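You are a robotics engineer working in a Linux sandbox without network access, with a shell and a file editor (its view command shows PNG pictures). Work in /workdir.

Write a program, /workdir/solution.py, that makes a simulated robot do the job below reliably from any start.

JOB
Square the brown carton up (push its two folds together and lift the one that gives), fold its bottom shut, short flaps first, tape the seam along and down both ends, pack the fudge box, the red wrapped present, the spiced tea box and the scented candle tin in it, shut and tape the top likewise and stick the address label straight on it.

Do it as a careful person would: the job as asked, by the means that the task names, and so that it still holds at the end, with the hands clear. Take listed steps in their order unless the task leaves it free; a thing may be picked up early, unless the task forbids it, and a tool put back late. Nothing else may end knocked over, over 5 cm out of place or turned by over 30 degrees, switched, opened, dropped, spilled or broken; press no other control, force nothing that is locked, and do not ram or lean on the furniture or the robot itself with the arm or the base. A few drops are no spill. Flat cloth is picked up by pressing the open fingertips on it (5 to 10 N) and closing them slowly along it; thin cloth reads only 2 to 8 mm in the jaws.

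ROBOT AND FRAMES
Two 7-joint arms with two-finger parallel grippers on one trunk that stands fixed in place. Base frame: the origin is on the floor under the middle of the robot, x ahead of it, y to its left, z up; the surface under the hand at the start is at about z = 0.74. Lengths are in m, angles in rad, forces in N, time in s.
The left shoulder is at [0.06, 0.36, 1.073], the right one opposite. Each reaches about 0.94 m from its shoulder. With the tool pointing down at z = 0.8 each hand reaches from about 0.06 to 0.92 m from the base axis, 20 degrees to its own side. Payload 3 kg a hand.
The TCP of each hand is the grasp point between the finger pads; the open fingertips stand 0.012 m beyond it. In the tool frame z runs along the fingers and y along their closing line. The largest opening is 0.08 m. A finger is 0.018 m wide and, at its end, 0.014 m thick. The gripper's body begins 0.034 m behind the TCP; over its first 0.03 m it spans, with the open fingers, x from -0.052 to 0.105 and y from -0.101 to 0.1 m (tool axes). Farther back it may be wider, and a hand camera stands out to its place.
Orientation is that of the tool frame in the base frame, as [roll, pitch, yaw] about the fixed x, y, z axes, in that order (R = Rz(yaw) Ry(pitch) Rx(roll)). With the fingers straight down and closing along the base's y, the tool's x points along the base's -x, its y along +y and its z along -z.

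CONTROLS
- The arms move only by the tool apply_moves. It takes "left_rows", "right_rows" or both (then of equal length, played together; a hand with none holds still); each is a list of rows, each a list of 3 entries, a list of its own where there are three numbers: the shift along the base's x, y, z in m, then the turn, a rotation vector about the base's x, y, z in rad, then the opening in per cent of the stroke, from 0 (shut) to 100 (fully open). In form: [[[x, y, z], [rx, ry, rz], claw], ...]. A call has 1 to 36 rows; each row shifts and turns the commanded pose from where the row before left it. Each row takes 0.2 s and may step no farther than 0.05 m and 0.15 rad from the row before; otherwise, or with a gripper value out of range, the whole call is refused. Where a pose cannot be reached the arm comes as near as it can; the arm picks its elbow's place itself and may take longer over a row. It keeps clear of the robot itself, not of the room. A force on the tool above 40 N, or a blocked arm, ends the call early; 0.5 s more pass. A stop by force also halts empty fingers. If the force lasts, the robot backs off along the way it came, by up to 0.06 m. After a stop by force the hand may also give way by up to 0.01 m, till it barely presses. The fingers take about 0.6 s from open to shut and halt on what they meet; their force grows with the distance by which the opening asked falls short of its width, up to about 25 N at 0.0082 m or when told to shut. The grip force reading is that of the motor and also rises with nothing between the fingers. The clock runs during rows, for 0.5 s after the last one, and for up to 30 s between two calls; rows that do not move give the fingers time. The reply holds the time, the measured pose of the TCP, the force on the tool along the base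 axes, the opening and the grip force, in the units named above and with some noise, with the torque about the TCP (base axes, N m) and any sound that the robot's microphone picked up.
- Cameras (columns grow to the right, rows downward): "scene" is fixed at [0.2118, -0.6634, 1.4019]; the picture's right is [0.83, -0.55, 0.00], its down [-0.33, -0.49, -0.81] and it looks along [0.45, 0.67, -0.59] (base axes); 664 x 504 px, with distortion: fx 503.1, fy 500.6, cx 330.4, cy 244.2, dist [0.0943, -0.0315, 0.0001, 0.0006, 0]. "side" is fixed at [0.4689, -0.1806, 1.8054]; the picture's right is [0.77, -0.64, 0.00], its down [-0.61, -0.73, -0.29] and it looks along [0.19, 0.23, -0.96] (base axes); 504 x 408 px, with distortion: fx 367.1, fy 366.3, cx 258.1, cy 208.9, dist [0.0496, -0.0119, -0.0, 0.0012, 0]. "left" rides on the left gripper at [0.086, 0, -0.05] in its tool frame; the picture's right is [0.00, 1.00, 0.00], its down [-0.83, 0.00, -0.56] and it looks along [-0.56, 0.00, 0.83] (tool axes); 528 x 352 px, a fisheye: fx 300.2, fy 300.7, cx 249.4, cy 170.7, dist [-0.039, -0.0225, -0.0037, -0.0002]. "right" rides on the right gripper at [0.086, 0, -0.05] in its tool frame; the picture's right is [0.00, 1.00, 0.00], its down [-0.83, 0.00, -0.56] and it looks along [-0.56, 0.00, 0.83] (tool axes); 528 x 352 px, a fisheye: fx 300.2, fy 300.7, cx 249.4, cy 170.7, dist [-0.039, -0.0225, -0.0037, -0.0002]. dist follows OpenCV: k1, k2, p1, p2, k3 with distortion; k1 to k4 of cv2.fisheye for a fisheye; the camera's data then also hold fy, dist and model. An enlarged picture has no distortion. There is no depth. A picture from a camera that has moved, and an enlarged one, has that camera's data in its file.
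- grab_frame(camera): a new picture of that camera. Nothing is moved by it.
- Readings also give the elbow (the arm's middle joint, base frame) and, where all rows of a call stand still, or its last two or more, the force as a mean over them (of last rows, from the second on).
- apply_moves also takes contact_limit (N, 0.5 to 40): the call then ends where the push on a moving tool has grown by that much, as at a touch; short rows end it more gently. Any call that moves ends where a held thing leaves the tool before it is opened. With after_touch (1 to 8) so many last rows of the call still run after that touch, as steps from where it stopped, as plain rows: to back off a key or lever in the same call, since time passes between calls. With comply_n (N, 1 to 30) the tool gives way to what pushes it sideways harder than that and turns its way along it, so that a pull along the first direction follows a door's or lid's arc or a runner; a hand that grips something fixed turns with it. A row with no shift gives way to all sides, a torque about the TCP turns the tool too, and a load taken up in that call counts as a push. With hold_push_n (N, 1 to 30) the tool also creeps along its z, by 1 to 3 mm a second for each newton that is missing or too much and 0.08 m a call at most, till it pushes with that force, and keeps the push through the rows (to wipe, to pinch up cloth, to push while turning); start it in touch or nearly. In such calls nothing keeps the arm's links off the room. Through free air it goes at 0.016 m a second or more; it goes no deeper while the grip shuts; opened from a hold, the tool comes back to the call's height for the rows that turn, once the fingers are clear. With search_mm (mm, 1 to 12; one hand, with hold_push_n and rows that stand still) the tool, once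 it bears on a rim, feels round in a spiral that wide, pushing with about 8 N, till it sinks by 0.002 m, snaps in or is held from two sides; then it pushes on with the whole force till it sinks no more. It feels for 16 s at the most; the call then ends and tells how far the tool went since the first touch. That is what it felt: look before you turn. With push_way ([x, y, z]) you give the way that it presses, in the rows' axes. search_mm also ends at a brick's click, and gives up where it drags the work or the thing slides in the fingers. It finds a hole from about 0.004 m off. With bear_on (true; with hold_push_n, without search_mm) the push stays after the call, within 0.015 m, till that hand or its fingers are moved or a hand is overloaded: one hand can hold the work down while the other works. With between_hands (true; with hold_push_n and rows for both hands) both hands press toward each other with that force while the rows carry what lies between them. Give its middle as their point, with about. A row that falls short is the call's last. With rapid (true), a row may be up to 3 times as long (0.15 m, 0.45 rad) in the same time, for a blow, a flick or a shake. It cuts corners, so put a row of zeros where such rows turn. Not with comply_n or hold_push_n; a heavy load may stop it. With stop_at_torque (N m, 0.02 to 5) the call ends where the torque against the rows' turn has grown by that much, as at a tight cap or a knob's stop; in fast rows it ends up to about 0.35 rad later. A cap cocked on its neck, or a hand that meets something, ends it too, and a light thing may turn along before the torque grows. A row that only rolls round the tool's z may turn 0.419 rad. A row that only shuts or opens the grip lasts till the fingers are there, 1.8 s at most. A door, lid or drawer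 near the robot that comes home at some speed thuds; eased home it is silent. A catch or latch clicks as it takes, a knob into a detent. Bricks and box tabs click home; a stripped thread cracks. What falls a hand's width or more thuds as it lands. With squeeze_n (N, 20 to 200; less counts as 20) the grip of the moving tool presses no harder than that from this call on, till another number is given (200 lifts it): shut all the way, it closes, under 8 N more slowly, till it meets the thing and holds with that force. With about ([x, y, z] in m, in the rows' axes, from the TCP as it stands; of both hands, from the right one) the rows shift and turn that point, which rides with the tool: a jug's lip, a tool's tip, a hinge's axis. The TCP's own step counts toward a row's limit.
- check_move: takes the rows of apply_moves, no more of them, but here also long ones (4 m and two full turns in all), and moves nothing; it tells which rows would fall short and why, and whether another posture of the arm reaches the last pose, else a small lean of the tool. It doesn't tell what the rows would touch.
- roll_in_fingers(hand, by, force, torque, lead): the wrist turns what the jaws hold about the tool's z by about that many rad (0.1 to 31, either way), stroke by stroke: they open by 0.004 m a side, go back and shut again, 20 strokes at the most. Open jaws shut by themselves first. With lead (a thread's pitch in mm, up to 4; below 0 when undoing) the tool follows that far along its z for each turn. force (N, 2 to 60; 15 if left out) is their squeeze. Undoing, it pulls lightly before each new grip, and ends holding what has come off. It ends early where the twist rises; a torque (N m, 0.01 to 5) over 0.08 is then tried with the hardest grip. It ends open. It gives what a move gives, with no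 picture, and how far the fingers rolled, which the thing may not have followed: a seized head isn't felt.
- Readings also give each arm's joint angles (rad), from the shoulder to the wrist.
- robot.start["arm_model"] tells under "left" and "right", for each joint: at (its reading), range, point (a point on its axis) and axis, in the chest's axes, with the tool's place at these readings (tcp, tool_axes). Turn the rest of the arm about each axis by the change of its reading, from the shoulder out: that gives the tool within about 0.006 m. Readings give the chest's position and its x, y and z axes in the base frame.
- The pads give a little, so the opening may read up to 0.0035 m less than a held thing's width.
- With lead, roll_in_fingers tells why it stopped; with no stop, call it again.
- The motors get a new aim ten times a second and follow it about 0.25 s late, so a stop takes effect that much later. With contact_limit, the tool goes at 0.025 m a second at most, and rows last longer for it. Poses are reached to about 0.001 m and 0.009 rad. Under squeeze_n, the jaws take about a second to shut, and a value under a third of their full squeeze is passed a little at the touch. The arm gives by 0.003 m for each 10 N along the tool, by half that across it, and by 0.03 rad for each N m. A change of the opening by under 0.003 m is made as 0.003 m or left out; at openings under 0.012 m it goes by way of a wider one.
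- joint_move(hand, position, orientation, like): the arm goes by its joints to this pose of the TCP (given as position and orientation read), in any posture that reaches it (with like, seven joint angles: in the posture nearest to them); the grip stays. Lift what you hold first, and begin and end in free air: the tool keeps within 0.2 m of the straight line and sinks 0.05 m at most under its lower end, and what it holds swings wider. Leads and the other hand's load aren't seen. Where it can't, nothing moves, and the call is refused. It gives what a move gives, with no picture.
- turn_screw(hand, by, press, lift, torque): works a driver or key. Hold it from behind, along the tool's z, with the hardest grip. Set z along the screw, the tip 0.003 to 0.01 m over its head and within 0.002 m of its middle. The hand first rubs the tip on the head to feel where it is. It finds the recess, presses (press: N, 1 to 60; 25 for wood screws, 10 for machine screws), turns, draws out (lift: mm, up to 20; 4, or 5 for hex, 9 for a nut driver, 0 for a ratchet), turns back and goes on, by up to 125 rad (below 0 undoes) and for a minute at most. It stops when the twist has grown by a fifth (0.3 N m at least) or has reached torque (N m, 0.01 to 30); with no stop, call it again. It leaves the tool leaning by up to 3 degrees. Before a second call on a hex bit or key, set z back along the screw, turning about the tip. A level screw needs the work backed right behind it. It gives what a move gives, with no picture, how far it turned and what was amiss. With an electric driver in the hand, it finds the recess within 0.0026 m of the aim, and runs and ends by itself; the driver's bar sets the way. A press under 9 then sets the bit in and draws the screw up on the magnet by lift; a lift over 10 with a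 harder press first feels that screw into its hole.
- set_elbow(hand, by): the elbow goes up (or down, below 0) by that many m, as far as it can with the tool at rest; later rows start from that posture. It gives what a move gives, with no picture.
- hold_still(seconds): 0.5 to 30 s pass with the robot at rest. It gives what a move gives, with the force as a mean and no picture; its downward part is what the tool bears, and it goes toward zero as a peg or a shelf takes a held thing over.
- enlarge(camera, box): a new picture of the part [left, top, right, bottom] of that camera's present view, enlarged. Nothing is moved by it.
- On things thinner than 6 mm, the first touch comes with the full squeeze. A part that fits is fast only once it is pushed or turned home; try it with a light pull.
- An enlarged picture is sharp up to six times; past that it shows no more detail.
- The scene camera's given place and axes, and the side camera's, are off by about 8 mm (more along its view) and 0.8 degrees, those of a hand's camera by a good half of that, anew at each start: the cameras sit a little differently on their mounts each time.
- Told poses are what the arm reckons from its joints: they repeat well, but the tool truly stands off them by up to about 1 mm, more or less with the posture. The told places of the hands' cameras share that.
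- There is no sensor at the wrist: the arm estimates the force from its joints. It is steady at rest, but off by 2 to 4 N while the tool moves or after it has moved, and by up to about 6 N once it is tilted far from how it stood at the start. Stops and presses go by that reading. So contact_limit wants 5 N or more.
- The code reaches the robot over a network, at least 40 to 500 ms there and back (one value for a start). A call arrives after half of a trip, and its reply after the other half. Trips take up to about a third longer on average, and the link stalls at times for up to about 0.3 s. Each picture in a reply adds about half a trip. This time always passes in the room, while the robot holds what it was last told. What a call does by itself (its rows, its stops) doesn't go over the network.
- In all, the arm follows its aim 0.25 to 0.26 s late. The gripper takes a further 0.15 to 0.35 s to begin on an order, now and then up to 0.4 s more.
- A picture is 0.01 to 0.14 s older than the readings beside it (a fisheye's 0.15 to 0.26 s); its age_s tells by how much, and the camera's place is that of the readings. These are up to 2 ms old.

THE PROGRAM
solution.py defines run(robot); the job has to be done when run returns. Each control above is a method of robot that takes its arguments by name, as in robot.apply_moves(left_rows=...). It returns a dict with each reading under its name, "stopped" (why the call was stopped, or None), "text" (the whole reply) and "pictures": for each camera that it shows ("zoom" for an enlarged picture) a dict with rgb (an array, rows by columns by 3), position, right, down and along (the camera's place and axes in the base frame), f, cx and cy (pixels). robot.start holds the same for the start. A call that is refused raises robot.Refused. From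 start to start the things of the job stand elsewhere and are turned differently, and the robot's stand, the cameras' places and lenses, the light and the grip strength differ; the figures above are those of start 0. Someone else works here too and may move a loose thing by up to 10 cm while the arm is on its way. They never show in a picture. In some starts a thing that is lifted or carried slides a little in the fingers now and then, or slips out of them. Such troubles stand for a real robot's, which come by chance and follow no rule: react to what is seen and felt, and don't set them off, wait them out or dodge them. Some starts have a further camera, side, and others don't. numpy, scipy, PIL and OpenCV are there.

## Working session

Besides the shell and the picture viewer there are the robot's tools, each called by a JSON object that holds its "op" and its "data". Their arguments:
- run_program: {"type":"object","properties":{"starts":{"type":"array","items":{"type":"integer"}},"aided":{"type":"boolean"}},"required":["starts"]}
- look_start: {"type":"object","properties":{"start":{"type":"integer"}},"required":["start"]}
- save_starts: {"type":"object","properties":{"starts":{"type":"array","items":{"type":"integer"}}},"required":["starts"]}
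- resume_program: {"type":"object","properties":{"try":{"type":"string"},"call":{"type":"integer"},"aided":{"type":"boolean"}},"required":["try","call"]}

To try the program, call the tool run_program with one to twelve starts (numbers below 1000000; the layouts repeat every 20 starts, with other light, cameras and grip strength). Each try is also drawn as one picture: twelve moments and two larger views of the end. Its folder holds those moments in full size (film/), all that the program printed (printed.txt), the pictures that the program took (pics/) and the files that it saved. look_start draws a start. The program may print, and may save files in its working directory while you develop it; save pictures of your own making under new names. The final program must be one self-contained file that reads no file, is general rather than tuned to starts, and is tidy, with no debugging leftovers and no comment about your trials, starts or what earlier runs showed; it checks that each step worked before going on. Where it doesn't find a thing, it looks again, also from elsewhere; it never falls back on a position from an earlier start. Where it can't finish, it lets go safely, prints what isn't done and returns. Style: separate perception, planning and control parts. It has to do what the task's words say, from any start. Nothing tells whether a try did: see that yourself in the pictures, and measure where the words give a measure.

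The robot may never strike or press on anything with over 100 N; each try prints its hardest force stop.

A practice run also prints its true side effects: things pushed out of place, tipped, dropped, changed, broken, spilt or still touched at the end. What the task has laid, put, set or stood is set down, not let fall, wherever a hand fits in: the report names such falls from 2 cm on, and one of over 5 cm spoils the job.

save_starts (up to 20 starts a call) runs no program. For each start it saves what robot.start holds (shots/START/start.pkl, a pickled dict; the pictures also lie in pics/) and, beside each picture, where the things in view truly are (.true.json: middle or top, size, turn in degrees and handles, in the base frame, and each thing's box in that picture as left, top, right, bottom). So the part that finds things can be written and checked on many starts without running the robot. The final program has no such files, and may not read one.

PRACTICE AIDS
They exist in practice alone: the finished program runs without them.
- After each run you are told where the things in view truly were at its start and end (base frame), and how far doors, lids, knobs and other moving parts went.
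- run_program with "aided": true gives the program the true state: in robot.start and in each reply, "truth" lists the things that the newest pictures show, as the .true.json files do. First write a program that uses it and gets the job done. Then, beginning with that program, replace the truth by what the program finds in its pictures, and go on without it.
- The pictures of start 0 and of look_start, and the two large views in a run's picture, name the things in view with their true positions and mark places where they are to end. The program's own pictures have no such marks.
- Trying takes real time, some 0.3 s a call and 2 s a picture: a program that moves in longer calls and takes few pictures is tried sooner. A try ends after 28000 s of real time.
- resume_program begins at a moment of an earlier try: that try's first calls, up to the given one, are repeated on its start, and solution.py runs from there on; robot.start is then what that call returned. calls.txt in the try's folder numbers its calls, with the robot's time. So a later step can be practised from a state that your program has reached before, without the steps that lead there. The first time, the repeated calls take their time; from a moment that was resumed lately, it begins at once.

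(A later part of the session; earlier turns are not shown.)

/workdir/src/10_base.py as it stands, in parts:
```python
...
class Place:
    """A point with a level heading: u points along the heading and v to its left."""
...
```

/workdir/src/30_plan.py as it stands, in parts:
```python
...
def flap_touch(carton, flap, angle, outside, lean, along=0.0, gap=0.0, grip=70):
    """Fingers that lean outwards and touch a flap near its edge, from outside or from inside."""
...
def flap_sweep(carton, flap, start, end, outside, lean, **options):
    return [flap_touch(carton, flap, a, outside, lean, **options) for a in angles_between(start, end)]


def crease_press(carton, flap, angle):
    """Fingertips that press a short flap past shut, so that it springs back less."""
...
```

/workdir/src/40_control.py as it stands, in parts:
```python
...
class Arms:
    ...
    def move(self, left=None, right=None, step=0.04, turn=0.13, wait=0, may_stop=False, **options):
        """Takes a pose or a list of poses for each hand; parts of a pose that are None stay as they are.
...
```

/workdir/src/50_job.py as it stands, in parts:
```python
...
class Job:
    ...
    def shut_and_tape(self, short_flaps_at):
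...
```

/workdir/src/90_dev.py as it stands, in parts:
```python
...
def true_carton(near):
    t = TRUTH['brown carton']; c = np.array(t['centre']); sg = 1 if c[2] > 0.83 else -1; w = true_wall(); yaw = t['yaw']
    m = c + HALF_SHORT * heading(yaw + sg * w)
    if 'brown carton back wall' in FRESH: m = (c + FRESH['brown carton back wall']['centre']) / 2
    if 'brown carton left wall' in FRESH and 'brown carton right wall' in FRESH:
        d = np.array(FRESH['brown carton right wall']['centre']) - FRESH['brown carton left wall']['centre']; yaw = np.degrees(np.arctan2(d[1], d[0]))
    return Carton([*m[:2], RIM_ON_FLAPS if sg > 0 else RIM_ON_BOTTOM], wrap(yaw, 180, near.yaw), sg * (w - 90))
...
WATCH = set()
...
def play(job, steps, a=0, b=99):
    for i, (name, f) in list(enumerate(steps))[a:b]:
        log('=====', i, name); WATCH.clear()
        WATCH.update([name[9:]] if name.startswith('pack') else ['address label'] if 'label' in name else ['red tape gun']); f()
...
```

```bash
cd /workdir; cat src/10_base.py src/30_plan.py
```

```text
"""Sets up a flat carton, tapes its bottom, packs it, tapes its top and labels it.

Parts: geometry and dimensions, perception (pictures to poses), planning (poses to
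hand paths), control (paths to robot calls) and the job, which checks every step.
Lengths are in metres and angles in degrees unless they are named otherwise.
"""
from collections import namedtuple

import cv2
import numpy as np
from scipy import ndimage
from scipy.optimize import least_squares
from scipy.spatial.transform import Rotation

# ======================================================================== geometry

X, Y, Z = np.eye(3)
HANDS = ('left', 'right')
SIDE = {'left': 1, 'right': -1}

Pose = namedtuple('Pose', 'p R grip', defaults=(None, None, None))


def unit(v):
    v = np.asarray(v, float)
    return v / np.linalg.norm(v)


def sin(deg):
    return np.sin(np.radians(deg))


def cos(deg):
    return np.cos(np.radians(deg))


def heading(deg):
    return np.array([cos(deg), sin(deg), 0.0])


def wrap(angle, period=360, about=0):
    return (angle - about + period / 2) % period - period / 2 + about


def rot(axis, deg):
    return Rotation.from_rotvec(unit(axis) * np.radians(deg)).as_matrix()


def rotvec(R):
    return Rotation.from_matrix(R).as_rotvec()


def tool_axes(fingers, camera_side):
    """The tool frame with its z along `fingers` and its x towards `camera_side`."""
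    z = unit(fingers)
    x = unit(camera_side - np.dot(camera_side, z) * z)
    return np.column_stack([x, np.cross(z, x), z])


def shifted(pose, by):
    return pose._replace(p=pose.p + by)


DOWN = tool_axes(-Z, -X)

# ====================================================================== dimensions

TABLE = 0.74
TIP = 0.012                                # fingertips beyond the TCP
STROKE = 0.08
CAMERA_AT = np.array([0.086, 0, -0.05])    # hand camera in the tool frame
CAMERA_TILT = 34.3

HALF_LONG, HALF_SHORT = 0.1118, 0.0768     # carton middle to the middle of its walls
WALL, FLAP, BOARD = 0.101, 0.075, 0.0035
SHORT_DROP = 0.004                         # the short flaps hinge lower than the long ones
RIM_ON_FLAPS = TABLE + FLAP + WALL + 0.0005
RIM_ON_BOTTOM = TABLE + WALL + 0.0015

GUN_HEIGHT = 0.769                         # mid-plane of the lying tape gun
GUN_GRIP = np.array([-0.042, -0.017, 0])   # in the gun's frame
GUN_ROLLER = np.array([0.141, -0.050, 0])
HANDLE_WIDTH = 0.022

LABEL_SIZE = (0.114, 0.076)
LABEL_HEIGHT = 0.815
MAT_TOP = TABLE + 0.006

Item = namedtuple('Item', 'name length width height round')
FUDGE = Item('fudge box', 0.075, 0.044, 0.030, False)
PRESENT = Item('red wrapped present', 0.070, 0.046, 0.034, False)
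TEA = Item('spiced tea box', 0.066, 0.046, 0.038, False)
CANDLE = Item('scented candle tin', 0.052, 0.052, 0.037, True)
ITEMS = (FUDGE, PRESENT, TEA, CANDLE)


class Place:
    """A point with a level heading: u points along the heading and v to its left."""

    def __init__(self, p, yaw):
        self.p, self.yaw = np.asarray(p, float), float(yaw)
        self.u, self.v = heading(yaw), heading(yaw + 90)

    def at(self, along=0.0, across=0.0, up=0.0):
        return self.p + along * self.u + across * self.v + up * Z

    def local(self, point):
        d = np.asarray(point) - self.p
        return np.stack([d @ self.u, d @ self.v, d @ Z], -1)


class Carton(Place):
    """A standing carton: p is the middle of its upper rim and u runs along the seam.

    The upper flaps are 'near', 'far' (short) and 'left', 'right' (long). A flap's angle
    is 0 upright, 90 shut and below 0 when it is spread outwards."""

    def __init__(self, p, yaw, shear=0.0, flaps=None):
        super().__init__(p, yaw)
        self.shear, self.flaps = shear, flaps or {}

    def hinge(self, flap):
        """The middle of a flap's hinge and the level direction into the carton."""
        return {'left': (self.at(0, HALF_SHORT), -self.v),
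                'right': (self.at(0, -HALF_SHORT), self.v),
                'near': (self.at(-HALF_LONG, 0, -SHORT_DROP), self.u),
                'far': (self.at(HALF_LONG, 0, -SHORT_DROP), -self.u)}[flap]

# ======================================================================== planning

FLAT_PLACE = Place((0.57, -0.105, TABLE), 0)    # clear of the mat and the tape gun
WORK_PLACE = Place((0.58, -0.09, TABLE), -8)
TRAVEL_HEIGHT = 1.08


def look_pose(target, distance, bearing, tilt=26):
    """A hand whose camera sees `target` above the fingers, looking along `bearing`."""
    sight = sin(tilt) * heading(bearing) - cos(tilt) * Z
    R = rot(Z, bearing) @ rot(Y, 26 - tilt) @ DOWN
    return Pose(np.asarray(target) - distance * sight - R @ CAMERA_AT, R, 100)


def carton_looks(middle, distance=0.36):
    return {hand: look_pose(middle, distance, -65 * SIDE[hand], 34) for hand in HANDS}


def park_pose(hand):
    return Pose(np.array([0.5, -0.04 + 0.36 * SIDE[hand], TRAVEL_HEIGHT]), rot(Z, -45 * SIDE[hand]) @ DOWN)


def drag_poses(flat, lift=0.0):
    """Both hands' fingertips pressed on the flat carton, whose folds run along u."""
    return {hand: Pose(flat.at(0, 0.01 + 0.11 * SIDE[hand], 0.0192 + lift),
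                       tool_axes(-Z, SIDE[hand] * flat.v), 70) for hand in HANDS}


# opening angle, rise of the left fold, squeeze, lean of the left and of the right hand
SQUARING = ((0, 0, .012, -10, 2), (1, 1, .012, -10, 2), (2, 2, .012, -10, 2), (4, 4, .012, -10, 2),
            (8, 8, .012, -10, 2), (15, 12, .008, -5, 2), (25, 15, .003, 0, 5), (40, 16, 0, 10, 10),
            (60, 24, 0, 20, 20), (75, 30, 0, 35, 30), (90, 34, 0, 45, 35))
FOLD_HOLD = 0.012    # the folds are held this far from their middle, towards the bottom flaps


def fold_poses(flat, opened, rise, squeeze, left_lean, right_lean):
    """The fingers' sides against the two folds while the carton rocks on the crease between them."""
    crease = flat.at(-FOLD_HOLD, -0.035)
    fall = opened - rise
    contact = {'left': crease + (0.22 * cos(rise) + 0.001 - squeeze) * flat.v + (0.0055 + 0.22 * sin(rise)) * Z,
               'right': crease - (0.15 * cos(fall) - squeeze) * flat.v + (0.005 + 0.15 * sin(fall)) * Z}
    poses = {}
    for hand, lean, depth in (('left', left_lean, 0.006), ('right', right_lean, 0.0045)):
        R = rot(flat.u, -SIDE[hand] * lean) @ tool_axes(-Z, SIDE[hand] * flat.v)
        poses[hand] = Pose(contact[hand] - R @ [-0.009, 0, TIP - depth], R, 48)
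    return poses


def upending(flat):
    """Hand poses that lift the opened carton and stand it on its top flaps, and its middle then."""
    held = fold_poses(flat, *SQUARING[-1])
    axis = flat.at(-FOLD_HOLD, -0.006, 0.129)
    standing = TABLE + FLAP + WALL / 2 + FOLD_HOLD - axis[2]
    path = []
    for turn, rise in ((0, 0.045), (30, 0.055), (60, 0.05), (90, 0.035), (90, standing)):
        Q = rot(flat.v, turn)
        path.append({hand: Pose(axis + Q @ (pose.p - axis) + rise * Z - 0.008 * SIDE[hand] * flat.v, Q @ pose.R)
                     for hand, pose in held.items()})
    return path, axis


def corner_poses(carton, sign, angle, gap=0.0, lift=0.0):
    """Fingertips astride the two corners of one diagonal, squeezed till these corners open to `angle`."""
    diagonal = HALF_LONG * carton.u + sign * HALF_SHORT * heading(carton.yaw + 90 + carton.shear)
    bearing = np.degrees(np.arctan2(diagonal[1], diagonal[0]))
    half = np.sqrt(HALF_LONG ** 2 + HALF_SHORT ** 2 + 2 * HALF_LONG * HALF_SHORT * cos(angle))
    poses = {}
    for hand in HANDS:
        way = bearing if sin(bearing) * SIDE[hand] > 0 else bearing + 180
        out = heading(way + 16 * sign)
        tip = carton.at(up=lift - 0.022) + half * heading(way) + (0.002 + gap - 0.008 * cos(angle / 2) / sin(angle / 2)) * out
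        R = tool_axes(-cos(52) * Z - sin(52) * out, out)
        poses[hand] = Pose(tip - R @ [-0.009, 0, TIP], R, 20)
    return poses


def flap_pinch(carton):
    return Pose(carton.at(0, HALF_SHORT, 0.062), tool_axes(-Z, -carton.u), 45)


def flap_touch(carton, flap, angle, outside, lean, along=0.0, gap=0.0, grip=70):
    """Fingers that lean outwards and touch a flap near its edge, from outside or from inside."""
    hinge, inward = carton.hinge(flap)
    side = 1 if outside else -1
    reach = sin(angle) * inward + cos(angle) * Z
    face = sin(angle) * Z - cos(angle) * inward
    shaft = cos(lean) * Z - sin(lean) * inward
    out = -cos(lean) * inward - sin(lean) * Z
    if side * (angle + lean) < 0:
        tip = hinge + FLAP * reach + side * (0.0108 + gap) * out - 0.018 * shaft
    else:
        tip = hinge + (FLAP - 0.018) * reach + side * (0.0108 + gap) * face
    return Pose(tip + 0.004 * shaft + along * carton.u, tool_axes(-shaft, out), grip)


def angles_between(start, end, step=12):
    return np.linspace(start, end, int(abs(end - start) / step) + 2)


def flap_sweep(carton, flap, start, end, outside, lean, **options):
    return [flap_touch(carton, flap, a, outside, lean, **options) for a in angles_between(start, end)]


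def crease_press(carton, flap, angle):
    """Fingertips that press a short flap past shut, so that it springs back less."""
    hinge, inward = carton.hinge(flap)
    depth = 0.024
    corner = hinge + (depth + 0.002) / np.tan(np.radians(angle - 90)) * inward - depth * Z
    R = tool_axes(-cos(8) * Z + sin(8) * inward, -inward)
    return Pose(corner - R @ [0.009, 0, TIP], R, 70)


def short_flap_hold(carton):
    """The gripper's body lies across both short flaps, leaving room for the right flap."""
    return Pose(carton.at(0, 0.036, -0.040), tool_axes(-Z, carton.v), 0)


HOLD_AT = -0.082    # where along the seam the left hand holds the long flaps down


def left_flap_push(carton, angle, gap=0.0):
    """Shut fingers behind the left flap, turned so that they can open across the seam afterwards."""
    hinge, inward = carton.hinge('left')
    lean = np.interp(angle, [-60, 20], [22, 0])
    reach = sin(angle) * inward + cos(angle) * Z
    face = sin(angle) * Z - cos(angle) * inward
    shaft = cos(lean) * Z - sin(lean) * inward
    out = -cos(lean) * inward - sin(lean) * Z
    if angle < -lean:
        tip = hinge + FLAP * reach + (0.016 + gap) * out - 0.016 * shaft
    else:
        tip = hinge + (FLAP - 0.018) * reach + 0.0058 * face + 0.010 * out
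    return Pose(tip + 0.008 * shaft + HOLD_AT * carton.u, tool_axes(-shaft, -carton.u), 0)


def seam_hold(carton, lift, grip):
    return Pose(carton.at(HOLD_AT, 0, BOARD / 2 + TIP + lift), tool_axes(-Z, -carton.u), grip)


def side_hold(carton, lift):
    """Fingertips on the left flap, with the hand leaning out of the tape gun's way."""
    shaft = cos(40) * Z + sin(40) * carton.v
    return Pose(carton.at(0, 0.058, 0.002 + lift) + TIP * shaft, tool_axes(-shaft, carton.v), 60)


def gun_grasp(gun):
    return Pose(gun.at(*GUN_GRIP), rot(Z, gun.yaw) @ DOWN, 55)


def gun_pose(carton, along, up, pitch, across=0.0):
    """The hand that holds the gun's roller at a point of the seam's plane, nose down by `pitch`."""
    axes = rot(Z, carton.yaw) @ rot(Y, pitch) @ rot(X, 90)
    return Pose(carton.at(along, across, up) + axes @ (GUN_GRIP - GUN_ROLLER), axes @ DOWN)


def gun_path(carton, marks, step):
    path = []
    for a, b in zip(np.array(marks[:-1]), np.array(marks[1:])):
        n = int(np.ceil(max(np.hypot(*(b - a)[:2]) / step, abs(b[2] - a[2]) / 4, 1)))
        path += [gun_pose(carton, *(a + (b - a) * k / n)) for k in range(1, n + 1)]
    return path


# the roller's way as (along the seam, above the rim, pitch of the gun)
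TAPE_READY = (0.140, -0.045, 100)
TAPE_START = [TAPE_READY, (0.128, -0.045, 100), (0.119, -0.045, 100)]
TAPE_UP = [TAPE_START[-1], (0.121, -0.035, 100), (0.121, -0.002, 100), (0.120, 0.007, 100),
           (0.115, 0.013, 100), (0.106, 0.014, 97), (0.095, 0.012, 95), (0.03, 0.012, 95)]
TAPE_ALONG = [TAPE_UP[-1], (-0.06, 0.012, 85), (-0.105, 0.013, 60)]
TAPE_DOWN = [TAPE_ALONG[-1], (-0.117, 0.011, 50), (-0.124, 0.003, 40), (-0.124, -0.01, 35), (-0.124, -0.074, 35)]
TAPE_CUT = [TAPE_DOWN[-1], (-0.124, -0.074, 51), (-0.127, -0.074, 58)]
TAPE_LEAVE = [TAPE_CUT[-1], (-0.16, -0.07, 58)]


def clamp_poses(carton, height, pitch, roll, gap):
    """Level hands whose fingertips face each other on the long walls, rolled about their common axis."""
    poses = {}
    for hand in HANDS:
        out = SIDE[hand] * carton.v
        R = rot(np.cross(out, Z), pitch) @ rot(carton.v, -roll) @ tool_axes(-out, Z)
        touch = np.array([*carton.p[:2], height]) + (HALF_SHORT + BOARD / 2 + gap) * out
        poses[hand] = Pose(touch + (0.004 + 0.005 * sin(pitch)) * out - 0.008 * R[:, 2], R, 80)
    return poses


# Where an item goes: the hand's place along and across the seam, its lean along the seam (to
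# pass the short wall), its lean from the camera's side and how far off its middle the item is held.
Slot = namedtuple('Slot', 'along across lean tilt off_middle')
SLOTS = {FUDGE: Slot(0.057, -0.004, 20, 9, 0), PRESENT: Slot(-0.057, -0.004, -20, 9, 0),
         TEA: Slot(0, -0.006, 0, 8, 0.018), CANDLE: Slot(0, 0.042, 0, 20, 0)}
GRASP_DEPTH = 0.001    # of the TCP below an item's top


def item_grasp(item, place):
    """`place` is the middle of the item's top; the camera looks along u."""
    slot = SLOTS[item]
    R = rot(place.v, slot.tilt) @ tool_axes(-Z, -place.u)
    return Pose(place.at(-slot.off_middle, 0, -GRASP_DEPTH), R, 100 * (item.width + 0.026) / STROKE)


def item_release(item, carton):
    slot = SLOTS[item]
    R = rot(carton.v, -slot.lean) @ rot(carton.u, slot.tilt) @ tool_axes(-Z, carton.v)
    hang = (item.height - GRASP_DEPTH) * cos(slot.lean) + item.width / 2 * abs(sin(slot.lean))
    height = max(TABLE + 0.009 + hang, 0.793 if slot.lean else 0)
    return Pose(np.array([*carton.at(slot.along, slot.across)[:2], height]), R)


LABEL_BITE = 0.010    # how far in from its end the label is pinched


def label_hand(place, along, up, pitch, grip=None):
    """Fingertips at a point over the label's middle line, closing across the label's face."""
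    fingers = cos(pitch) * place.u - sin(pitch) * Z
    return Pose(place.at(along, 0, up) - TIP * fingers, tool_axes(fingers, place.v), grip)


def label_press(place, along, lift, lean, grip):
    shaft = cos(lean) * Z + sin(lean) * place.u
    return Pose(place.at(along, 0, lift + 0.009 * abs(sin(lean))) + TIP * shaft,
                tool_axes(-shaft, place.u if lean > 0 else -place.u), grip)


def label_place(carton):
    return Place(carton.at(0, 0.035, BOARD / 2), carton.yaw)
```

```bash
cd /workdir; cat src/40_control.py src/50_job.py
```

```text
# ========================================================================= control


class Trouble(Exception):
    """A step did not work."""


def swing_and_twist(hand, R):
    """Splits a hand's orientation into its lean and its turn, within the wrist's range."""
    axis = np.cross(-Z, R[:, 2])
    lean = np.arctan2(np.linalg.norm(axis), -R[2, 2])
    swing = axis * lean / max(np.linalg.norm(axis), 1e-9)
    x = Rotation.from_rotvec(-swing).apply(R[:, 0])
    return swing, wrap(np.degrees(np.arctan2(-x[1], -x[0])), about=-70 * SIDE[hand])


class Arms:
    """Plays paths of absolute hand poses and keeps the newest readings."""

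    def __init__(self, robot):
        self.robot = robot
        self.reading = dict(robot.start)
        self.aim = {hand: self.measured(hand)._replace(grip=min(100, 100 * self.opening(hand) / STROKE))
                    for hand in HANDS}
        self.heard = ''

    def measured(self, hand):
        R = Rotation.from_euler('xyz', self.reading[hand + '_orientation']).as_matrix()
        return Pose(np.array(self.reading[hand + '_position'], float), R)

    def opening(self, hand):
        return self.reading[hand + '_opening']

    def force(self, hand):
        return np.array(self.reading[hand + '_force'], float)

    def adopt_measured(self, hand):
        self.aim[hand] = self.measured(hand)._replace(grip=self.aim[hand].grip)

    def move(self, left=None, right=None, step=0.04, turn=0.13, wait=0, may_stop=False, **options):
        """Takes a pose or a list of poses for each hand; parts of a pose that are None stay as they are.

        Returns whether the whole path was played; raises Trouble if not, unless `may_stop`."""
        paths = {hand: [path] if isinstance(path, Pose) else list(path)
                 for hand, path in zip(HANDS, (left, right)) if path is not None}
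        rows, ends = self._rows(paths, step, turn, wait)
        for first in range(0, len(next(iter(rows.values()))), 36):
            batch = {hand + '_rows': rows[hand][first:first + 36] for hand in rows}
            reply = self.robot.apply_moves(**batch, **options)
            self.reading.update(reply)
            self.heard += ''.join(line for line in reply['text'].splitlines() if 'heard' in line)
            if reply['stopped'] or 'out of reach' in reply['text']:
                for hand in rows:
                    self.aim[hand] = self.measured(hand)._replace(grip=batch[hand + '_rows'][-1][2])
                if may_stop:
                    return False
                raise Trouble('a move was stopped: %s' % (reply['stopped'] or 'out of reach'))
        self.aim.update(ends)
        return True

    def _rows(self, paths, step, turn, wait):
        rows = {hand: [] for hand in paths}
        at = {hand: self.aim[hand] for hand in paths}
        for i in range(max(map(len, paths.values()))):
            legs = {}
            for hand, path in paths.items():
                goal = Pose(*(old if new is None else new for old, new in zip(at[hand], path[min(i, len(path) - 1)])))
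                legs[hand] = goal.p - at[hand].p, rotvec(goal.R @ at[hand].R.T), float(goal.grip)
                at[hand] = goal
            n = max(1, *(int(np.ceil(max(np.linalg.norm(shift) / step, np.linalg.norm(spin) / turn) - 1e-6))
                         for shift, spin, _ in legs.values()))
            for hand, (shift, spin, grip) in legs.items():
                rows[hand] += [[(shift / n).tolist(), (spin / n).tolist(), grip]] * n
        for hand in paths:
            rows[hand] += [[[0, 0, 0], [0, 0, 0], float(at[hand].grip)]] * wait
        return rows, at

    def move_both(self, path, **options):
        """Plays a list of {hand: pose}."""
        return self.move(**{hand: [poses[hand] for poses in path] for hand in HANDS}, **options)

    def shift(self, by, hands=HANDS, **options):
        return self.move(**{hand: shifted(self.aim[hand], by) for hand in hands}, **options)

    def grip(self, hand, opening, **options):
        self.move(**{hand: Pose(grip=opening)}, wait=2, **options)

    def bear_down(self, hand, force, rows=8):
        """Presses down with `force`, which lasts till that hand is moved."""
        self.move(**{hand: Pose()}, wait=rows, hold_push_n=force, bear_on=True, push_way=[0, 0, -1])
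        self.adopt_measured(hand)

    def travel(self, left=None, right=None, height=TRAVEL_HEIGHT, wait=0, **options):
        """Through free air: up to `height`, across with the wrist turning its feasible way, and down."""
        goals = {hand: goal for hand, goal in zip(HANDS, (left, right)) if goal is not None}
        paths = {}
        for hand, goal in goals.items():
            start = self.aim[hand]
            a, b = (np.array([*pose.p[:2], max(pose.p[2], height)]) for pose in (start, goal))
            (swing_a, twist_a), (swing_b, twist_b) = (swing_and_twist(hand, pose.R) for pose in (start, goal))
            paths[hand] = [Pose(a)]
            for t in (0.25, 0.5, 0.75, 1):
                lean = Rotation.from_rotvec(swing_a + t * (swing_b - swing_a)).as_matrix()
                paths[hand].append(Pose(a + t * (b - a), lean @ rot(Z, twist_a + t * (twist_b - twist_a)) @ DOWN,
                                        goal.grip))
            paths[hand].append(goal)
        self.move(**paths, step=0.048, turn=0.145, wait=wait, **options)
        self.true_up(*goals)

    def true_up(self, *hands):
        """In free air: takes out what presses and stops have left between the aim and the real pose."""
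        goals = {}
        for hand in hands:
            aim, real = self.aim[hand], self.measured(hand)
            if np.linalg.norm(aim.p - real.p) > 0.0018 or np.linalg.norm(rotvec(aim.R @ real.R.T)) > 0.016:
                goals[hand] = aim
                self.adopt_measured(hand)
        if goals:
            self.move(**goals)

    def picture(self, hand):
        return self.robot.grab_frame(camera=hand)['pictures'][hand]

# ============================================================================= job

GENTLE, FIRM = 20, 200    # squeeze of the jaws in N


class Job:
    def __init__(self, robot):
        self.arms = Arms(robot)
        self.eyes = Eyes(self.arms)
        self.carton = None

    def look(self, **poses):
        self.arms.travel(**poses, wait=1)
        return [self.eyes.view(hand) for hand in poses]

    # ------------------------------------------------------------------ setting up

    def find_flat(self, near):
        views = self.look(**carton_looks(near.p, 0.42))
        return self.eyes.flat_carton(views, near)

    def lay_out(self):
        flat = self.find_flat(Place((0.63, -0.14, TABLE), 0))
        arms = self.arms
        arms.travel(**drag_poses(flat, 0.02), height=0.9)
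        arms.move(**drag_poses(flat), step=0.008, wait=1)
        way = [Place(flat.p + t * (FLAT_PLACE.p - flat.p), flat.yaw + t * (FLAT_PLACE.yaw - flat.yaw))
               for t in np.linspace(0.2, 1, 5)]
        arms.move_both([drag_poses(place) for place in way], step=0.012, turn=0.06)
        self.flat = self.find_flat(FLAT_PLACE)

    def square_up(self):
        arms, flat = self.arms, self.flat
        ready = fold_poses(flat, 0, 0, -0.006, *SQUARING[0][3:])
        arms.travel(**{hand: shifted(pose, 0.02 * Z) for hand, pose in ready.items()}, height=0.9)
        arms.move(**ready, step=0.008)
        for stages in (SQUARING[:1], SQUARING[1:3], SQUARING[3:5], SQUARING[5:]):
            arms.move_both([fold_poses(flat, *stage) for stage in stages], step=0.006, turn=0.06)
        path, middle = upending(flat)
        arms.move_both(path, step=0.01, turn=0.06)
        standing = path[-1]
        arms.move_both([{hand: shifted(standing[hand], -inward * SIDE[hand] * flat.v) for hand in HANDS}
                        for inward in (0.035, -0.018)], step=0.008)
        arms.shift(0.24 * Z)
        self.carton = Carton((*middle[:2], RIM_ON_FLAPS), flat.yaw + 56)

    def find_carton(self, state):
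        views = self.look(**carton_looks(self.carton.p))
        self.carton = self.eyes.carton(views, self.carton, state)
        return self.carton

    def bring_to_work_place(self):
        arms, carton = self.arms, self.find_carton('open')
        goal = Carton((*WORK_PLACE.p[:2], carton.p[2]), WORK_PLACE.yaw)
        take, put = flap_pinch(carton), flap_pinch(goal)._replace(grip=None)
        arms.travel(left=shifted(take, 0.04 * Z), right=park_pose('right'))
        arms.move(left=take, step=0.015)
        arms.grip('left', 0, squeeze_n=GENTLE)
        arms.move(left=[shifted(take._replace(grip=None), 0.02 * Z), shifted(put, 0.02 * Z), put], step=0.015, turn=0.08)
        arms.grip('left', 45)
        self.carton = goal

    def true_square(self):
        """Card springs back, so the longer diagonal is squeezed a little farther each time."""
        arms, beyond = self.arms, {1: 36, -1: 36}
        for _ in range(6):
            carton = self.find_carton('open')
            if abs(carton.shear) < 1.8:
                return
            sign = -1 if carton.shear > 0 else 1
            beyond[sign] = min(beyond[sign] + abs(carton.shear), 45)
            loose = 90 - abs(carton.shear)
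            arms.travel(**corner_poses(carton, sign, loose, gap=0.02, lift=0.03))
            arms.move(**corner_poses(carton, sign, loose, gap=0.015))
            arms.move_both([corner_poses(carton, sign, a) for a in np.linspace(loose, 90 + beyond[sign], 5)]
                           + [corner_poses(carton, sign, loose, gap=0.015)], step=0.008)
        raise Trouble('the carton does not stay square')

    # ----------------------------------------------------------------------- flaps

    def spread(self, flaps):
        """`flaps` gives each hand one of two opposite flaps, so that their pushes cancel."""
        arms, carton = self.arms, self.carton
        inside = {hand: flap_touch(carton, flap, 0, False, 18, gap=0.008) for hand, flap in flaps.items()}
        arms.travel(**{hand: shifted(pose, 0.04 * Z) for hand, pose in inside.items()})
        arms.move(**{hand: [inside[hand]] + flap_sweep(carton, flap, 0, -130, False, 18)
                     + flap_sweep(carton, flap, -118, -50, False, 18, gap=0.003) for hand, flap in flaps.items()})

    def fold_short_flaps(self, start):
        arms, carton = self.arms, self.carton
        flaps = {'left': 'near', 'right': 'far'}
        behind = {hand: flap_touch(carton, flap, start, True, 22, gap=0.015) for hand, flap in flaps.items()}
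        arms.travel(**{hand: shifted(pose, 0.05 * Z) for hand, pose in behind.items()})
        arms.move(**{hand: [behind[hand]] + flap_sweep(carton, flap, start, 70, True, 22)
                     + [crease_press(carton, flap, 130)] for hand, flap in flaps.items()}, step=0.015, wait=1)
        arms.move(**{hand: flap_touch(carton, flap, 40, True, 22) for hand, flap in flaps.items()}, step=0.02)

    def fold_long_flaps(self):
        """Ends with the left hand holding both flaps down."""
        arms, carton = self.arms, self.carton
        hold = short_flap_hold(carton)
        push = dict(outside=True, along=0.075, grip=0)
        behind = flap_touch(carton, 'right', -88, lean=25, gap=0.015, **push)
        arms.travel(left=shifted(hold, 0.09 * Z), right=shifted(behind, 0.08 * Z))
        arms.move(left=hold, right=behind, step=0.012)
        arms.move(right=flap_sweep(carton, 'right', -88, 50, lean=25, **push))
        arms.move(left=shifted(hold, 0.10 * Z + 0.015 * carton.v), step=0.02)
        shut = shifted(flap_touch(carton, 'right', 90, lean=35, **push), -0.004 * Z)
        behind = left_flap_push(carton, -88, gap=0.015)
        arms.move(left=shifted(behind, 0.10 * Z), right=flap_touch(carton, 'right', 60, lean=30, **push))
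        arms.move(left=behind, right=[flap_touch(carton, 'right', 76, lean=35, **push), shut], step=0.02)
        arms.move(left=[left_flap_push(carton, a) for a in angles_between(-88, 88)] + [seam_hold(carton, 0.0005, 0)])
        arms.grip('left', 90)
        arms.move(left=seam_hold(carton, -0.003, 90), step=0.005)
        arms.shift(0.06 * Z - 0.03 * carton.v, ['right'])
        arms.bear_down('left', 16)

    # ------------------------------------------------------------------------ tape

    def take_gun(self):
        arms = self.arms
        views = self.look(right=look_pose((0.66, -0.42, GUN_HEIGHT), 0.32, 0))
        self.gun = self.eyes.gun(views)
        grasp = gun_grasp(self.gun)
        arms.travel(right=shifted(grasp, 0.04 * Z), height=0.9)
        arms.move(right=grasp, step=0.01)
        arms.grip('right', 0, squeeze_n=FIRM)
        arms.shift(0.2 * Z, ['right'], step=0.02)

    def put_gun_back(self):
        arms, grasp = self.arms, gun_grasp(self.gun)._replace(grip=None)
        arms.travel(right=shifted(grasp, 0.025 * Z), height=self.carton.p[2] + 0.22)
        arms.move(right=shifted(grasp, 0.001 * Z), step=0.005)
        arms.grip('right', 60)

    def tape(self):
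        arms, carton = self.arms, self.carton
        arms.move(right=[gun_pose(carton, 0.16, 0.03, 100, -0.12), gun_pose(carton, 0.15, -0.03, 100)])
        arms.move(right=gun_pose(carton, *TAPE_READY), step=0.01)
        arms.true_up('right')
        arms.move(right=gun_path(carton, TAPE_START, 0.003), wait=3)
        arms.move(right=gun_path(carton, TAPE_UP, 0.005))
        arms.move(left=[shifted(arms.aim['left'], 0.035 * Z), side_hold(carton, 0.035)])
        arms.true_up('left')
        arms.move(left=side_hold(carton, 0.005), step=0.012)
        arms.bear_down('left', 14, rows=10)
        arms.move(right=gun_path(carton, TAPE_ALONG, 0.008) + gun_path(carton, TAPE_DOWN, 0.005))
        arms.move(right=gun_path(carton, TAPE_CUT, 0.005), wait=2)
        arms.move(right=gun_path(carton, TAPE_LEAVE, 0.01))
        arms.travel(left=park_pose('left'))

    def shut_and_tape(self, short_flaps_at):
        self.fold_short_flaps(short_flaps_at)
        self.find_carton('folding')
        self.fold_long_flaps()
        self.take_gun()
        self.tape()
        self.put_gun_back()
        self.find_carton('shut')

    def close_bottom(self):
        self.true_square()
        self.spread({'left': 'left', 'right': 'right'})
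        self.shut_and_tape(0)

    def turn_over(self):
        arms, carton = self.arms, self.carton
        low, air, high, squeeze = 0.8265, 0.94, 0.8355, -0.004
        arms.travel(**clamp_poses(carton, low + 0.13, 12, 0, 0.04))
        arms.move(**clamp_poses(carton, low, 12, 0, 0.015))
        arms.move(**clamp_poses(carton, low, 12, 0, squeeze), step=0.005, wait=2)
        arms.move_both([clamp_poses(carton, low + 0.02, 12, 0, squeeze), clamp_poses(carton, air, 0, 0, squeeze)],
                       step=0.02, turn=0.08)
        arms.move_both([clamp_poses(carton, air, 0, roll, squeeze) for roll in (60, 120, 180)])
        arms.move(**clamp_poses(carton, high + 0.02, 14, 180, squeeze), step=0.02, turn=0.08)
        arms.move(**clamp_poses(carton, high, 14, 180, squeeze), step=0.004)
        arms.move(**clamp_poses(carton, high, 14, 180, 0.015), step=0.008)
        arms.move(**clamp_poses(carton, high + 0.15, 14, 180, 0.04))
        self.carton = Carton((*carton.p[:2], RIM_ON_BOTTOM), carton.yaw)

    # --------------------------------------------------------------------- packing

    def open_top(self):
        self.find_carton('open')
        self.spread({'left': 'left', 'right': 'right'})
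        self.spread({'left': 'near', 'right': 'far'})
        self.find_carton('spread')

    def pack(self, item):
        arms = self.arms
        views = self.look(left=look_pose((0.58, 0.25, MAT_TOP + 0.03), 0.28, 0), right=park_pose('right'))
        place = self.eyes.item(views[:1], item)
        arms.travel(left=shifted(item_grasp(item, place), 0.07 * Z), height=0.9, wait=1)
        place = self.eyes.item([self.eyes.view('left')], item, place)
        grasp = item_grasp(item, place)
        arms.move(left=[shifted(grasp, 0.03 * Z), grasp], step=0.012)
        arms.grip('left', 0, squeeze_n=GENTLE)
        release = item_release(item, self.carton)
        above = shifted(release, 0.13 * Z)
        arms.shift(0.04 * Z, ['left'], step=0.015)
        arms.travel(left=above, height=above.p[2], wait=1)
        self.eyes.view('left')
        arms.move(left=shifted(release, 0.06 * Z), step=0.025)
        arms.move(left=release, step=0.008)
        arms.grip('left', 100 * (item.width + 0.008) / STROKE)
        arms.move(left=[shifted(release, 0.02 * Z), above], step=0.02, wait=1)
        self.eyes.view('left')

    def close_top(self):
        self.find_carton('spread')
        self.shut_and_tape(-88)

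    # ----------------------------------------------------------------------- label

    def stick_label(self):
        arms = self.arms
        views = self.look(left=look_pose((0.75, 0.21, LABEL_HEIGHT), 0.22, 0), right=park_pose('right'))
        label = self.eyes.label(views[:1])
        end = -LABEL_SIZE[0] / 2
        arms.travel(left=label_hand(label, end - 0.03, 0.02, 35, 40), height=0.95, wait=1)
        self.eyes.view('left')
        arms.move(left=[label_hand(label, end - 0.02, 0, 35), label_hand(label, end + LABEL_BITE, 0, 35)], step=0.01)
        arms.grip('left', 0, squeeze_n=FIRM)
        arms.move(left=[label_hand(label, end + 0.004, 0.015, 35), label_hand(label, end - 0.02, 0.05, 35)], step=0.006)
        place = label_place(self.carton)
        arms.travel(left=label_hand(place, -0.025, 0.11, 35), height=0.96, wait=1)
        self.eyes.view('left')
        arms.move(left=[label_hand(place, *mark) for mark in
                        ((-0.021, 0.08, 35), (-0.029, 0.06, 35), (-0.042, 0.035, 40), (-0.044, 0.022, 42))], step=0.005)
        arms.travel(right=shifted(label_press(place, 0.04, 0.06, 22, 0), 0.03 * place.u), height=1.0)
        arms.move(right=[label_press(place, 0.04, 0.01, 22, 0), label_press(place, 0.04, -0.0035, 22, 0)], step=0.008)
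        arms.grip('left', 12)
        arms.move(left=[label_hand(place, -0.058, 0.020, 42), label_hand(place, -0.07, 0.022, 42)], step=0.003)
        arms.move(left=label_hand(place, -0.11, 0.07, 42))
        arms.travel(left=park_pose('left'))
        arms.shift(0.03 * Z, ['right'])
        arms.travel(right=park_pose('right'))
        path = []
        for along in np.linspace(0.046, -0.046, 5):
            path += [label_press(place, along, lift, 0, 45) for lift in (0.008, -0.003, -0.003, 0.008)]
        arms.travel(left=path[0], height=0.95)
        arms.move(left=path, step=0.008)
        self.find_carton('shut')

    def steps(self):
        return [('lay the carton out', self.lay_out), ('square the carton up', self.square_up),
                ('carry', self.bring_to_work_place),
                ('shut and tape the bottom', self.close_bottom), ('turn the carton over', self.turn_over),
                ('open the top', self.open_top),
                *(('pack the ' + item.name, lambda item=item: self.pack(item)) for item in ITEMS),
                ('shut and tape the top', self.close_top), ('stick the label on', self.stick_label)]
```

```bash
cd /workdir; cat src/80_truth.py src/90_dev.py dev/t1.py; for f in tools/*.sh; do echo "## $f"; cat $f; done
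```

```text
class Eyes:
    def __init__(s, arms): s.arms = arms
    def view(s, hand): return s.arms.picture(hand)
    def flat_carton(s, views, near): return true_flat()
    def carton(s, views, near, state): return true_carton(near)
    def gun(s, views):
        t = TRUTH['red tape gun']; return Place([*t['centre'][:2], GUN_HEIGHT], t['yaw'])
    def item(s, views, item, near=None):
        t = TRUTH[item.name]; return Place(np.array(t['centre']) + item.height / 2 * Z, 0 if item.round else wrap(t['yaw'], 180))
    def label(s, views):
        t = TRUTH['address label']; return Place(t['centre'], t['yaw'] + 90)
import sys, time, traceback
np.set_printoptions(precision=4, suppress=True, linewidth=200)
_LOG = open('log.txt', 'w'); TRUTH = {}; FRESH = {}
def log(*a): print(*a, file=_LOG, flush=True)
def true_flat():
    t = TRUTH['brown carton']; return Place([*(np.array(t['centre']) + 0.075 * heading(t['yaw']))[:2], TABLE], t['yaw'] + 90)
def true_wall():
    w = [(180 - t['now'] if 'back' in n else t['now']) for n, t in FRESH.items() if n.endswith('wall') and 'now' in t]
    return w[0] if w else 90
def true_carton(near):
    t = TRUTH['brown carton']; c = np.array(t['centre']); sg = 1 if c[2] > 0.83 else -1; w = true_wall(); yaw = t['yaw']
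    m = c + HALF_SHORT * heading(yaw + sg * w)
    if 'brown carton back wall' in FRESH: m = (c + FRESH['brown carton back wall']['centre']) / 2
    if 'brown carton left wall' in FRESH and 'brown carton right wall' in FRESH:
        d = np.array(FRESH['brown carton right wall']['centre']) - FRESH['brown carton left wall']['centre']; yaw = np.degrees(np.arctan2(d[1], d[0]))
    return Carton([*m[:2], RIM_ON_FLAPS if sg > 0 else RIM_ON_BOTTOM], wrap(yaw, 180, near.yaw), sg * (w - 90))
def state():
    o = []; c = FRESH.get('brown carton')
    if c: o.append('C%s y%s t%s' % (c['centre'], c['yaw'], c['tilt']))
    o += sorted('%s=%.0f' % (''.join(w[0] for w in n.split()[2:-1]) + ('W' if n.endswith('wall') else ''), t['now']) for n, t in FRESH.items() if n.startswith('brown carton ') and 'now' in t)
    o += ['%s%s y%s t%s' % (n.split()[-1][:3] if 'gun' in n or 'label' in n else n[:5], t['centre'], t['yaw'], t['tilt']) for n, t in FRESH.items() if n in WATCH]
    return ' '.join(o)
WATCH = set()
class Spy:
    def __init__(s, r, n0=0): s.r = r; s.start = r.start; s.Refused = r.Refused; s.n = n0; s.note(r.start)
    def note(s, reply):
        if reply.get('truth') is not None:
            FRESH.clear(); FRESH.update({t['name']: t for t in reply['truth']}); TRUTH.update(FRESH)
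    def __getattr__(s, name):
        def call(**kw):
            reply = getattr(s.r, name)(**kw); s.n += 1; s.note(reply)
            f = sys._getframe(1); who = []
            while f:
                if isinstance(f.f_locals.get('self'), Job): who.append('%s:%d' % (f.f_code.co_name, f.f_lineno))
                f = f.f_back
            extra = [l for l in reply['text'].split('\n') if not l.startswith(('time', 'left_', 'right_', 'chest', 'left joints', 'right joints', 'stops so far'))]
            if name == 'apply_moves':
                hs = ' '.join('%s%s o%.1f' % (h[0].upper(), np.round(reply[h + '_force']).astype(int).tolist(), reply[h + '_opening'] * 1000) for h in HANDS)
                log(s.n, 't%.0f' % reply['time'], who[0] if who else '', hs, '|', state(), *(['!!', reply['stopped']] if reply['stopped'] else []), *[e[:200] for e in extra])
            else: log(s.n, name, kw.get('camera', ''), who[:2], state())
            return reply
        return call
def run(robot):
    job = Job(Spy(robot, CALL0)); steps = job.steps()
    try: main(job, steps)
    except Exception: log(traceback.format_exc()); print(traceback.format_exc().splitlines()[-1])
def play(job, steps, a=0, b=99):
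    for i, (name, f) in list(enumerate(steps))[a:b]:
        log('=====', i, name); WATCH.clear()
        WATCH.update([name[9:]] if name.startswith('pack') else ['address label'] if 'label' in name else ['red tape gun']); f()
CALL0 = 0
def main(job, steps): play(job, steps)
CALL0=31
def main(job,steps):
    job.carton=Carton((0.56,-0.1,RIM_ON_FLAPS),56); play(job,steps,2)
## tools/b.sh
#!/bin/bash
# b.sh [extra files] : truth-based dev build
cd /workdir; cat src/10_base.py src/30_plan.py src/40_control.py src/50_job.py src/80_truth.py src/90_dev.py "$@" > solution.py; python3 -m py_compile solution.py
## tools/l.sh
#!/bin/bash
# l.sh [run dir] : short log
cd /workdir; d=${1:-$(tools/last.sh)}; date; echo $d; cat $(find $d -name log.txt) | grep -v "grab_frame\|^  File\|^    " | sed 's/=-0 /=0 /g; s/ [a-z][bt]=0\b//g; s/, /,/g; s/ bW=[0-9]*//; s/ gun\[.*t0//' | cut -c1-${W:-200}
## tools/last.sh
#!/bin/bash
cd /workdir; ls -dt runs/* | head -${1:-1} | tail -1
## tools/mk.sh
#!/bin/bash
cd /workdir; cat "$@" > solution.py; python3 -m py_compile solution.py
## tools/show.sh
#!/bin/bash
# show.sh [cols] [scale] [last n pictures] : log and pictures of the newest run
cd /workdir; d=$(tools/last.sh); date; echo $d; cat $(find $d -name log.txt) | cut -c1-${W:-240}
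p=$(ls $d/pics/*.png | grep -v /000_ | sort -V | tail -${3:-12}); [ -n "$p" ] && python3 tools/mont.py view/a.png ${1:-3} ${2:-0.8} $p
```

```bash
cd /workdir; W=700 tools/l.sh | tail -22; ls runs/043_start0; cat tools/ik.py
```

```text
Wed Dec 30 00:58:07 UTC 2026
runs/043_start0
===== 2 carry
32 t80 look:490 L[-1,0,1] o79.8 R[0,0,1] o80.0 | C[0.494,-0.057,0.866] y-127.0 t90 lW=99 rW=99
35 t86 bring_to_work_place:533 L[0,0,2] o36.1 R[0,0,1] o80.0 | C[0.494,-0.057,0.866] y-127.0 t90 lW=99 rW=99
36 t88 bring_to_work_place:534 L[0,0,2] o36.1 R[0,0,1] o80.0 | C[0.494,-0.057,0.866] y-127.0 t90 lW=99 rW=99
37 t90 bring_to_work_place:535 L[0,0,2] o3.4 R[0,0,1] o80.0 | C[0.493,-0.056,0.866] y-127.0 t90 lW=92 rW=92
38 t95 bring_to_work_place:536 L[1,0,2] o3.4 R[0,0,0] o80.0 | C[0.579,-0.012,0.867] y172.0 t90 lW=89 rW=89
39 t97 bring_to_work_place:537 L[0,1,1] o36.3 R[1,0,0] o80.0 | C[0.579,-0.012,0.866] y172.0 t90 lW=89 rW=89
===== 3 shut and tape the bottom
40 t100 look:490 L[0,0,1] o80.0 R[2,0,1] o80.0 | C[0.579,-0.012,0.866] y172.0 t90 lW=89 rW=89
43 t105 spread:562 L[0,0,1] o56.1 R[0,0,2] o56.1 | C[0.579,-0.012,0.866] y172.0 t90 lW=89 rW=89
44 t110 spread:563 L[-2,1,2] o56.1 R[0,1,-1] o56.1 | C[0.579,-0.011,0.866] y173.0 t90 bb=-63 fb=-63 lW=88 rW=88
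45 t114 fold_short_flaps:570 L[-1,0,1] o56.1 R[1,1,1] o56.1 | C[0.579,-0.011,0.866] y173.0 t90 bb=-63 fb=-63 lW=88 rW=88
46 t115 fold_short_flaps:570 L[-1,-1,1] o56.1 R[-1,0,0] o56.1 | C[0.579,-0.011,0.866] y173.0 t90 bb=-63 fb=-63 lW=88 rW=88
47 t120 fold_short_flaps:571 L[1,-4,5] o56.1 R[-4,0,3] o55.9 | C[0.58,-0.011,0.866] y174.0 t90 bb=-62 fb=-63 lW=88 lb=112 rW=88 rb=103 left hand out of reach,approached as far as the arm can: row 14 (row 14: the arm would meet the other arm; short by 0.006 m and 0.035 rad)
Traceback (most recent call last):
<run_path>.Trouble: a move was stopped: out of reach

calls.txt
film
film.png
log.txt
pics
printed.txt
solution.py
import pickle, sys, numpy as np
exec(open('/workdir/tools/rect.py').read())
S=pickle.load(open('/workdir/shots/9/start.pkl','rb')); AM=S['arm_model']; CH=np.array([0,0,1.0728])
def fk(h,q,full=False):
    m=AM[h]; R=np.eye(3); t=np.zeros(3); pts=[]; ax=[]
    for p,a,q0,qi in zip(m['point'],m['axis'],m['at'],q):
        p=np.array(p); a=unit(a); pts.append(R@p+t+CH); ax.append(R@a)
        Ri=Rot.from_rotvec(a*(qi-q0)).as_matrix(); t=t+R@(p-Ri@p); R=R@Ri
    P=R@np.array(m['tcp'])+t+CH; Rt=R@np.array(m['tool_axes']).T
    return (P,Rt,np.array(pts),np.array(ax)) if full else (P,Rt)
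def ik(h,q,p,R,it=30):
    q=np.array(q,float); lo,hi=np.array(AM[h]['range']).T
    for _ in range(it):
        P,Rt,pts,ax=fk(h,q,True); e=np.r_[p-P,0.3*Rot.from_matrix(R@Rt.T).as_rotvec()]
        J=np.vstack([np.cross(ax,P-pts).T,0.3*ax.T]); Jp=J.T@np.linalg.inv(J@J.T+1e-4*np.eye(6))
        u=(q-(lo+hi)/2)/((hi-lo)/2); g=-0.1*u**7-0.01*np.array([q[0],0,q[2],0,0,0,0])
        dq=Jp@e+(np.eye(7)-Jp@J)@g; q=np.clip(q+dq*min(1,0.2/np.abs(dq).max()),lo,hi)
    return q,np.linalg.norm(e)
def track(h,poses,q=None,verbose=True):
    q=np.array(AM[h]['at'] if q is None else q); p,R=fk(h,q)
    for tag,p1,R1 in poses:
        dr=Rot.from_matrix(R1@R.T).as_rotvec(); n=int(max(np.linalg.norm(p1-p)/0.04,np.linalg.norm(dr)/0.13))+1; w=0
        for k in range(1,n+1):
            q,e=ik(h,q,p+(p1-p)*k/n,Rot.from_rotvec(dr*k/n).as_matrix()@R,8); w=max(w,e)
        p,R=np.asarray(p1,float),R1; pts=fk(h,q,True)[2]
        if verbose: print(h[0],tag,np.round(q,2),'err%.0f'%(w*1000),'elbow',np.round(pts[3],2),'wrist',np.round(pts[4],2))
    return q
```

```bash
cd /workdir; python3 - <<'E'
import re
s=open('src/50_job.py').read()
old=s[s.index("        arms.move(**{hand: [behind[hand]] + flap_sweep(carton, flap, start, 70, True, 22)"):s.index("    def fold_long_flaps")]
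new='''        arms.move(**{hand: [behind[hand]] + flap_sweep(carton, flap, start, 40, True, 22)
                     for hand, flap in flaps.items()}, step=0.015)
        for hand, flap in flaps.items():
            pressed = crease_press(carton, flap, 130)
            arms.move(**{hand: flap_sweep(carton, flap, 52, 70, True, 22)
                         + [pressed, pressed, flap_touch(carton, flap, 40, True, 22)]}, step=0.015)

'''
s=s.replace(old,new); open('src/50_job.py','w').write(s)
E
cat > dev/t1.py <<'E'
CALL0=46
def main(job,steps):
    job.carton=true_carton(Place((0,0,0),-8)); WATCH.add('red tape gun')
    job.shut_and_tape(0); play(job,steps,4)
E
tools/b.sh dev/t1.py
```

```text
(no output)
```

{"op": "resume_program", "data": {"try": "043_start0", "call": 46, "aided": true}}

```text
start 0: the program ran to its end; ended at 169 s after 21 calls; force stops 0; side effects: parcel back bottom is still touched; parcel front bottom is still touched; picture: runs/044_start0/film.png
truly, at the start (base frame, m): brown carton middle [0.653, -0.055, 0.742], turned -70.0 degrees; fudge box middle [0.62, 0.207, 0.761], turned -6.0 degrees; brown carton inside top [0.611, -0.07, 0.818], turned -70.0 degrees; red wrapped present middle [0.528, 0.307, 0.763], turned -4.0 degrees; spiced tea box middle [0.628, 0.299, 0.765], turned -1.0 degrees; scented candle tin middle [0.522, 0.213, 0.764], turned -94.0 degrees; address label middle [0.736, 0.219, 0.815], turned -101.0 degrees; brown carton back bottom flap middle [0.622, -0.226, 0.751], turned to 0.0 degrees (shut 90.0, open 0.0); brown carton front bottom flap middle [0.57, -0.086, 0.742], turned to 0.0 degrees (shut 90.0, open 0.0); brown carton right bottom flap middle [0.638, -0.258, 0.744], turned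 to -0.0 degrees (shut 90.0, open 0.0); brown carton left bottom flap middle [0.561, -0.052, 0.748], turned to 0.0 degrees (shut 90.0, open 0.0); plywood mat middle [0.575, 0.256, 0.743], turned -94.0 degrees; brown carton back wall middle [0.705, -0.195, 0.751], turned to 178.0 degrees (shut 90.0, open 0.0); brown carton right wall middle [0.718, -0.228, 0.744], turned to 2.0 degrees (shut 90.0, open 0.0); brown carton left wall middle [0.641, -0.022, 0.748], turned to 2.0 degrees (shut 90.0, open 0.0); red tape gun middle [0.648, -0.417, 0.769], turned 10.0 degrees
truly, at the end (base frame, m): brown carton middle [0.584, -0.002, 0.866], turned 176.0 degrees; fudge box middle [0.62, 0.207, 0.761], turned -6.0 degrees; brown carton inside top [0.579, -0.079, 0.911], turned 176.0 degrees; red wrapped present middle [0.528, 0.307, 0.763], turned -4.0 degrees; spiced tea box middle [0.628, 0.299, 0.765], turned -1.0 degrees; scented candle tin middle [0.522, 0.213, 0.764], turned -94.0 degrees; address label middle [0.736, 0.219, 0.815], turned -101.0 degrees; brown carton right bottom flap middle [0.503, -0.075, 0.913], turned to 90.0 degrees (shut 90.0, open 0.0); brown carton right wall middle [0.465, -0.071, 0.866], turned to 87.6 degrees (shut 90.0, open 0.0); brown carton back bottom flap middle [0.571, -0.117, 0.917], turned to 90.3 degrees (shut 90.0, open 0.0); brown carton front bottom flap middle [0.582, -0.04, 0.917], turned to 90.3 degrees (shut 90.0, open 0.0); brown carton back wall middle [0.568, -0.155, 0.866], turned to 92.4 degrees (shut 90.0, open 0.0); brown carton right top flap middle [0.465, -0.071, 0.781], turned to 0.2 degrees (shut 90.0, open 0.0); brown carton left bottom flap middle [0.65, -0.082, 0.913], turned to 90.0 degrees (shut 90.0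, open 0.0); brown carton back top flap middle [0.568, -0.157, 0.778], turned to -2.3 degrees (shut 90.0, open 0.0); brown carton front top flap middle [0.584, -0.005, 0.778], turned to 4.1 degrees (shut 90.0, open 0.0)
truly, parts that move: brown carton back bottom flap turns from 90 (shut) to 0 (open) degrees: 0 at the start, -62.6 to 90.3 on the way, 90.3 at the end; brown carton front bottom flap turns from 90 (shut) to 0 (open) degrees: 0 at the start, -79.3 to 90.3 on the way, 90.3 at the end; brown carton right bottom flap turns from 90 (shut) to 0 (open) degrees: -0 at the start, -0 to 92.1 on the way, 90 at the end; brown carton left bottom flap turns from 90 (shut) to 0 (open) degrees: 0 at the start, 0 to 91.3 on the way, 90 at the end; brown carton back wall turns from 90 (shut) to 0 (open) degrees: 178 at the start, 81.2 to 178 on the way, 92.4 at the end; brown carton right wall turns from 90 (shut) to 0 (open) degrees: 2 at the start, 2 to 98.8 on the way, 87.6 at the end; brown carton left wall turns from 90 (shut) to 0 (open) degrees: 2 at the start, 2 to 98.8 on the way, 87.6 at the end; brown carton left top flap turns from 90 (shut) to 0 (open) degrees: -0 at the start, -0 to -0 on the way, -0 at the end
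KeyError: 'red tape gun'
```

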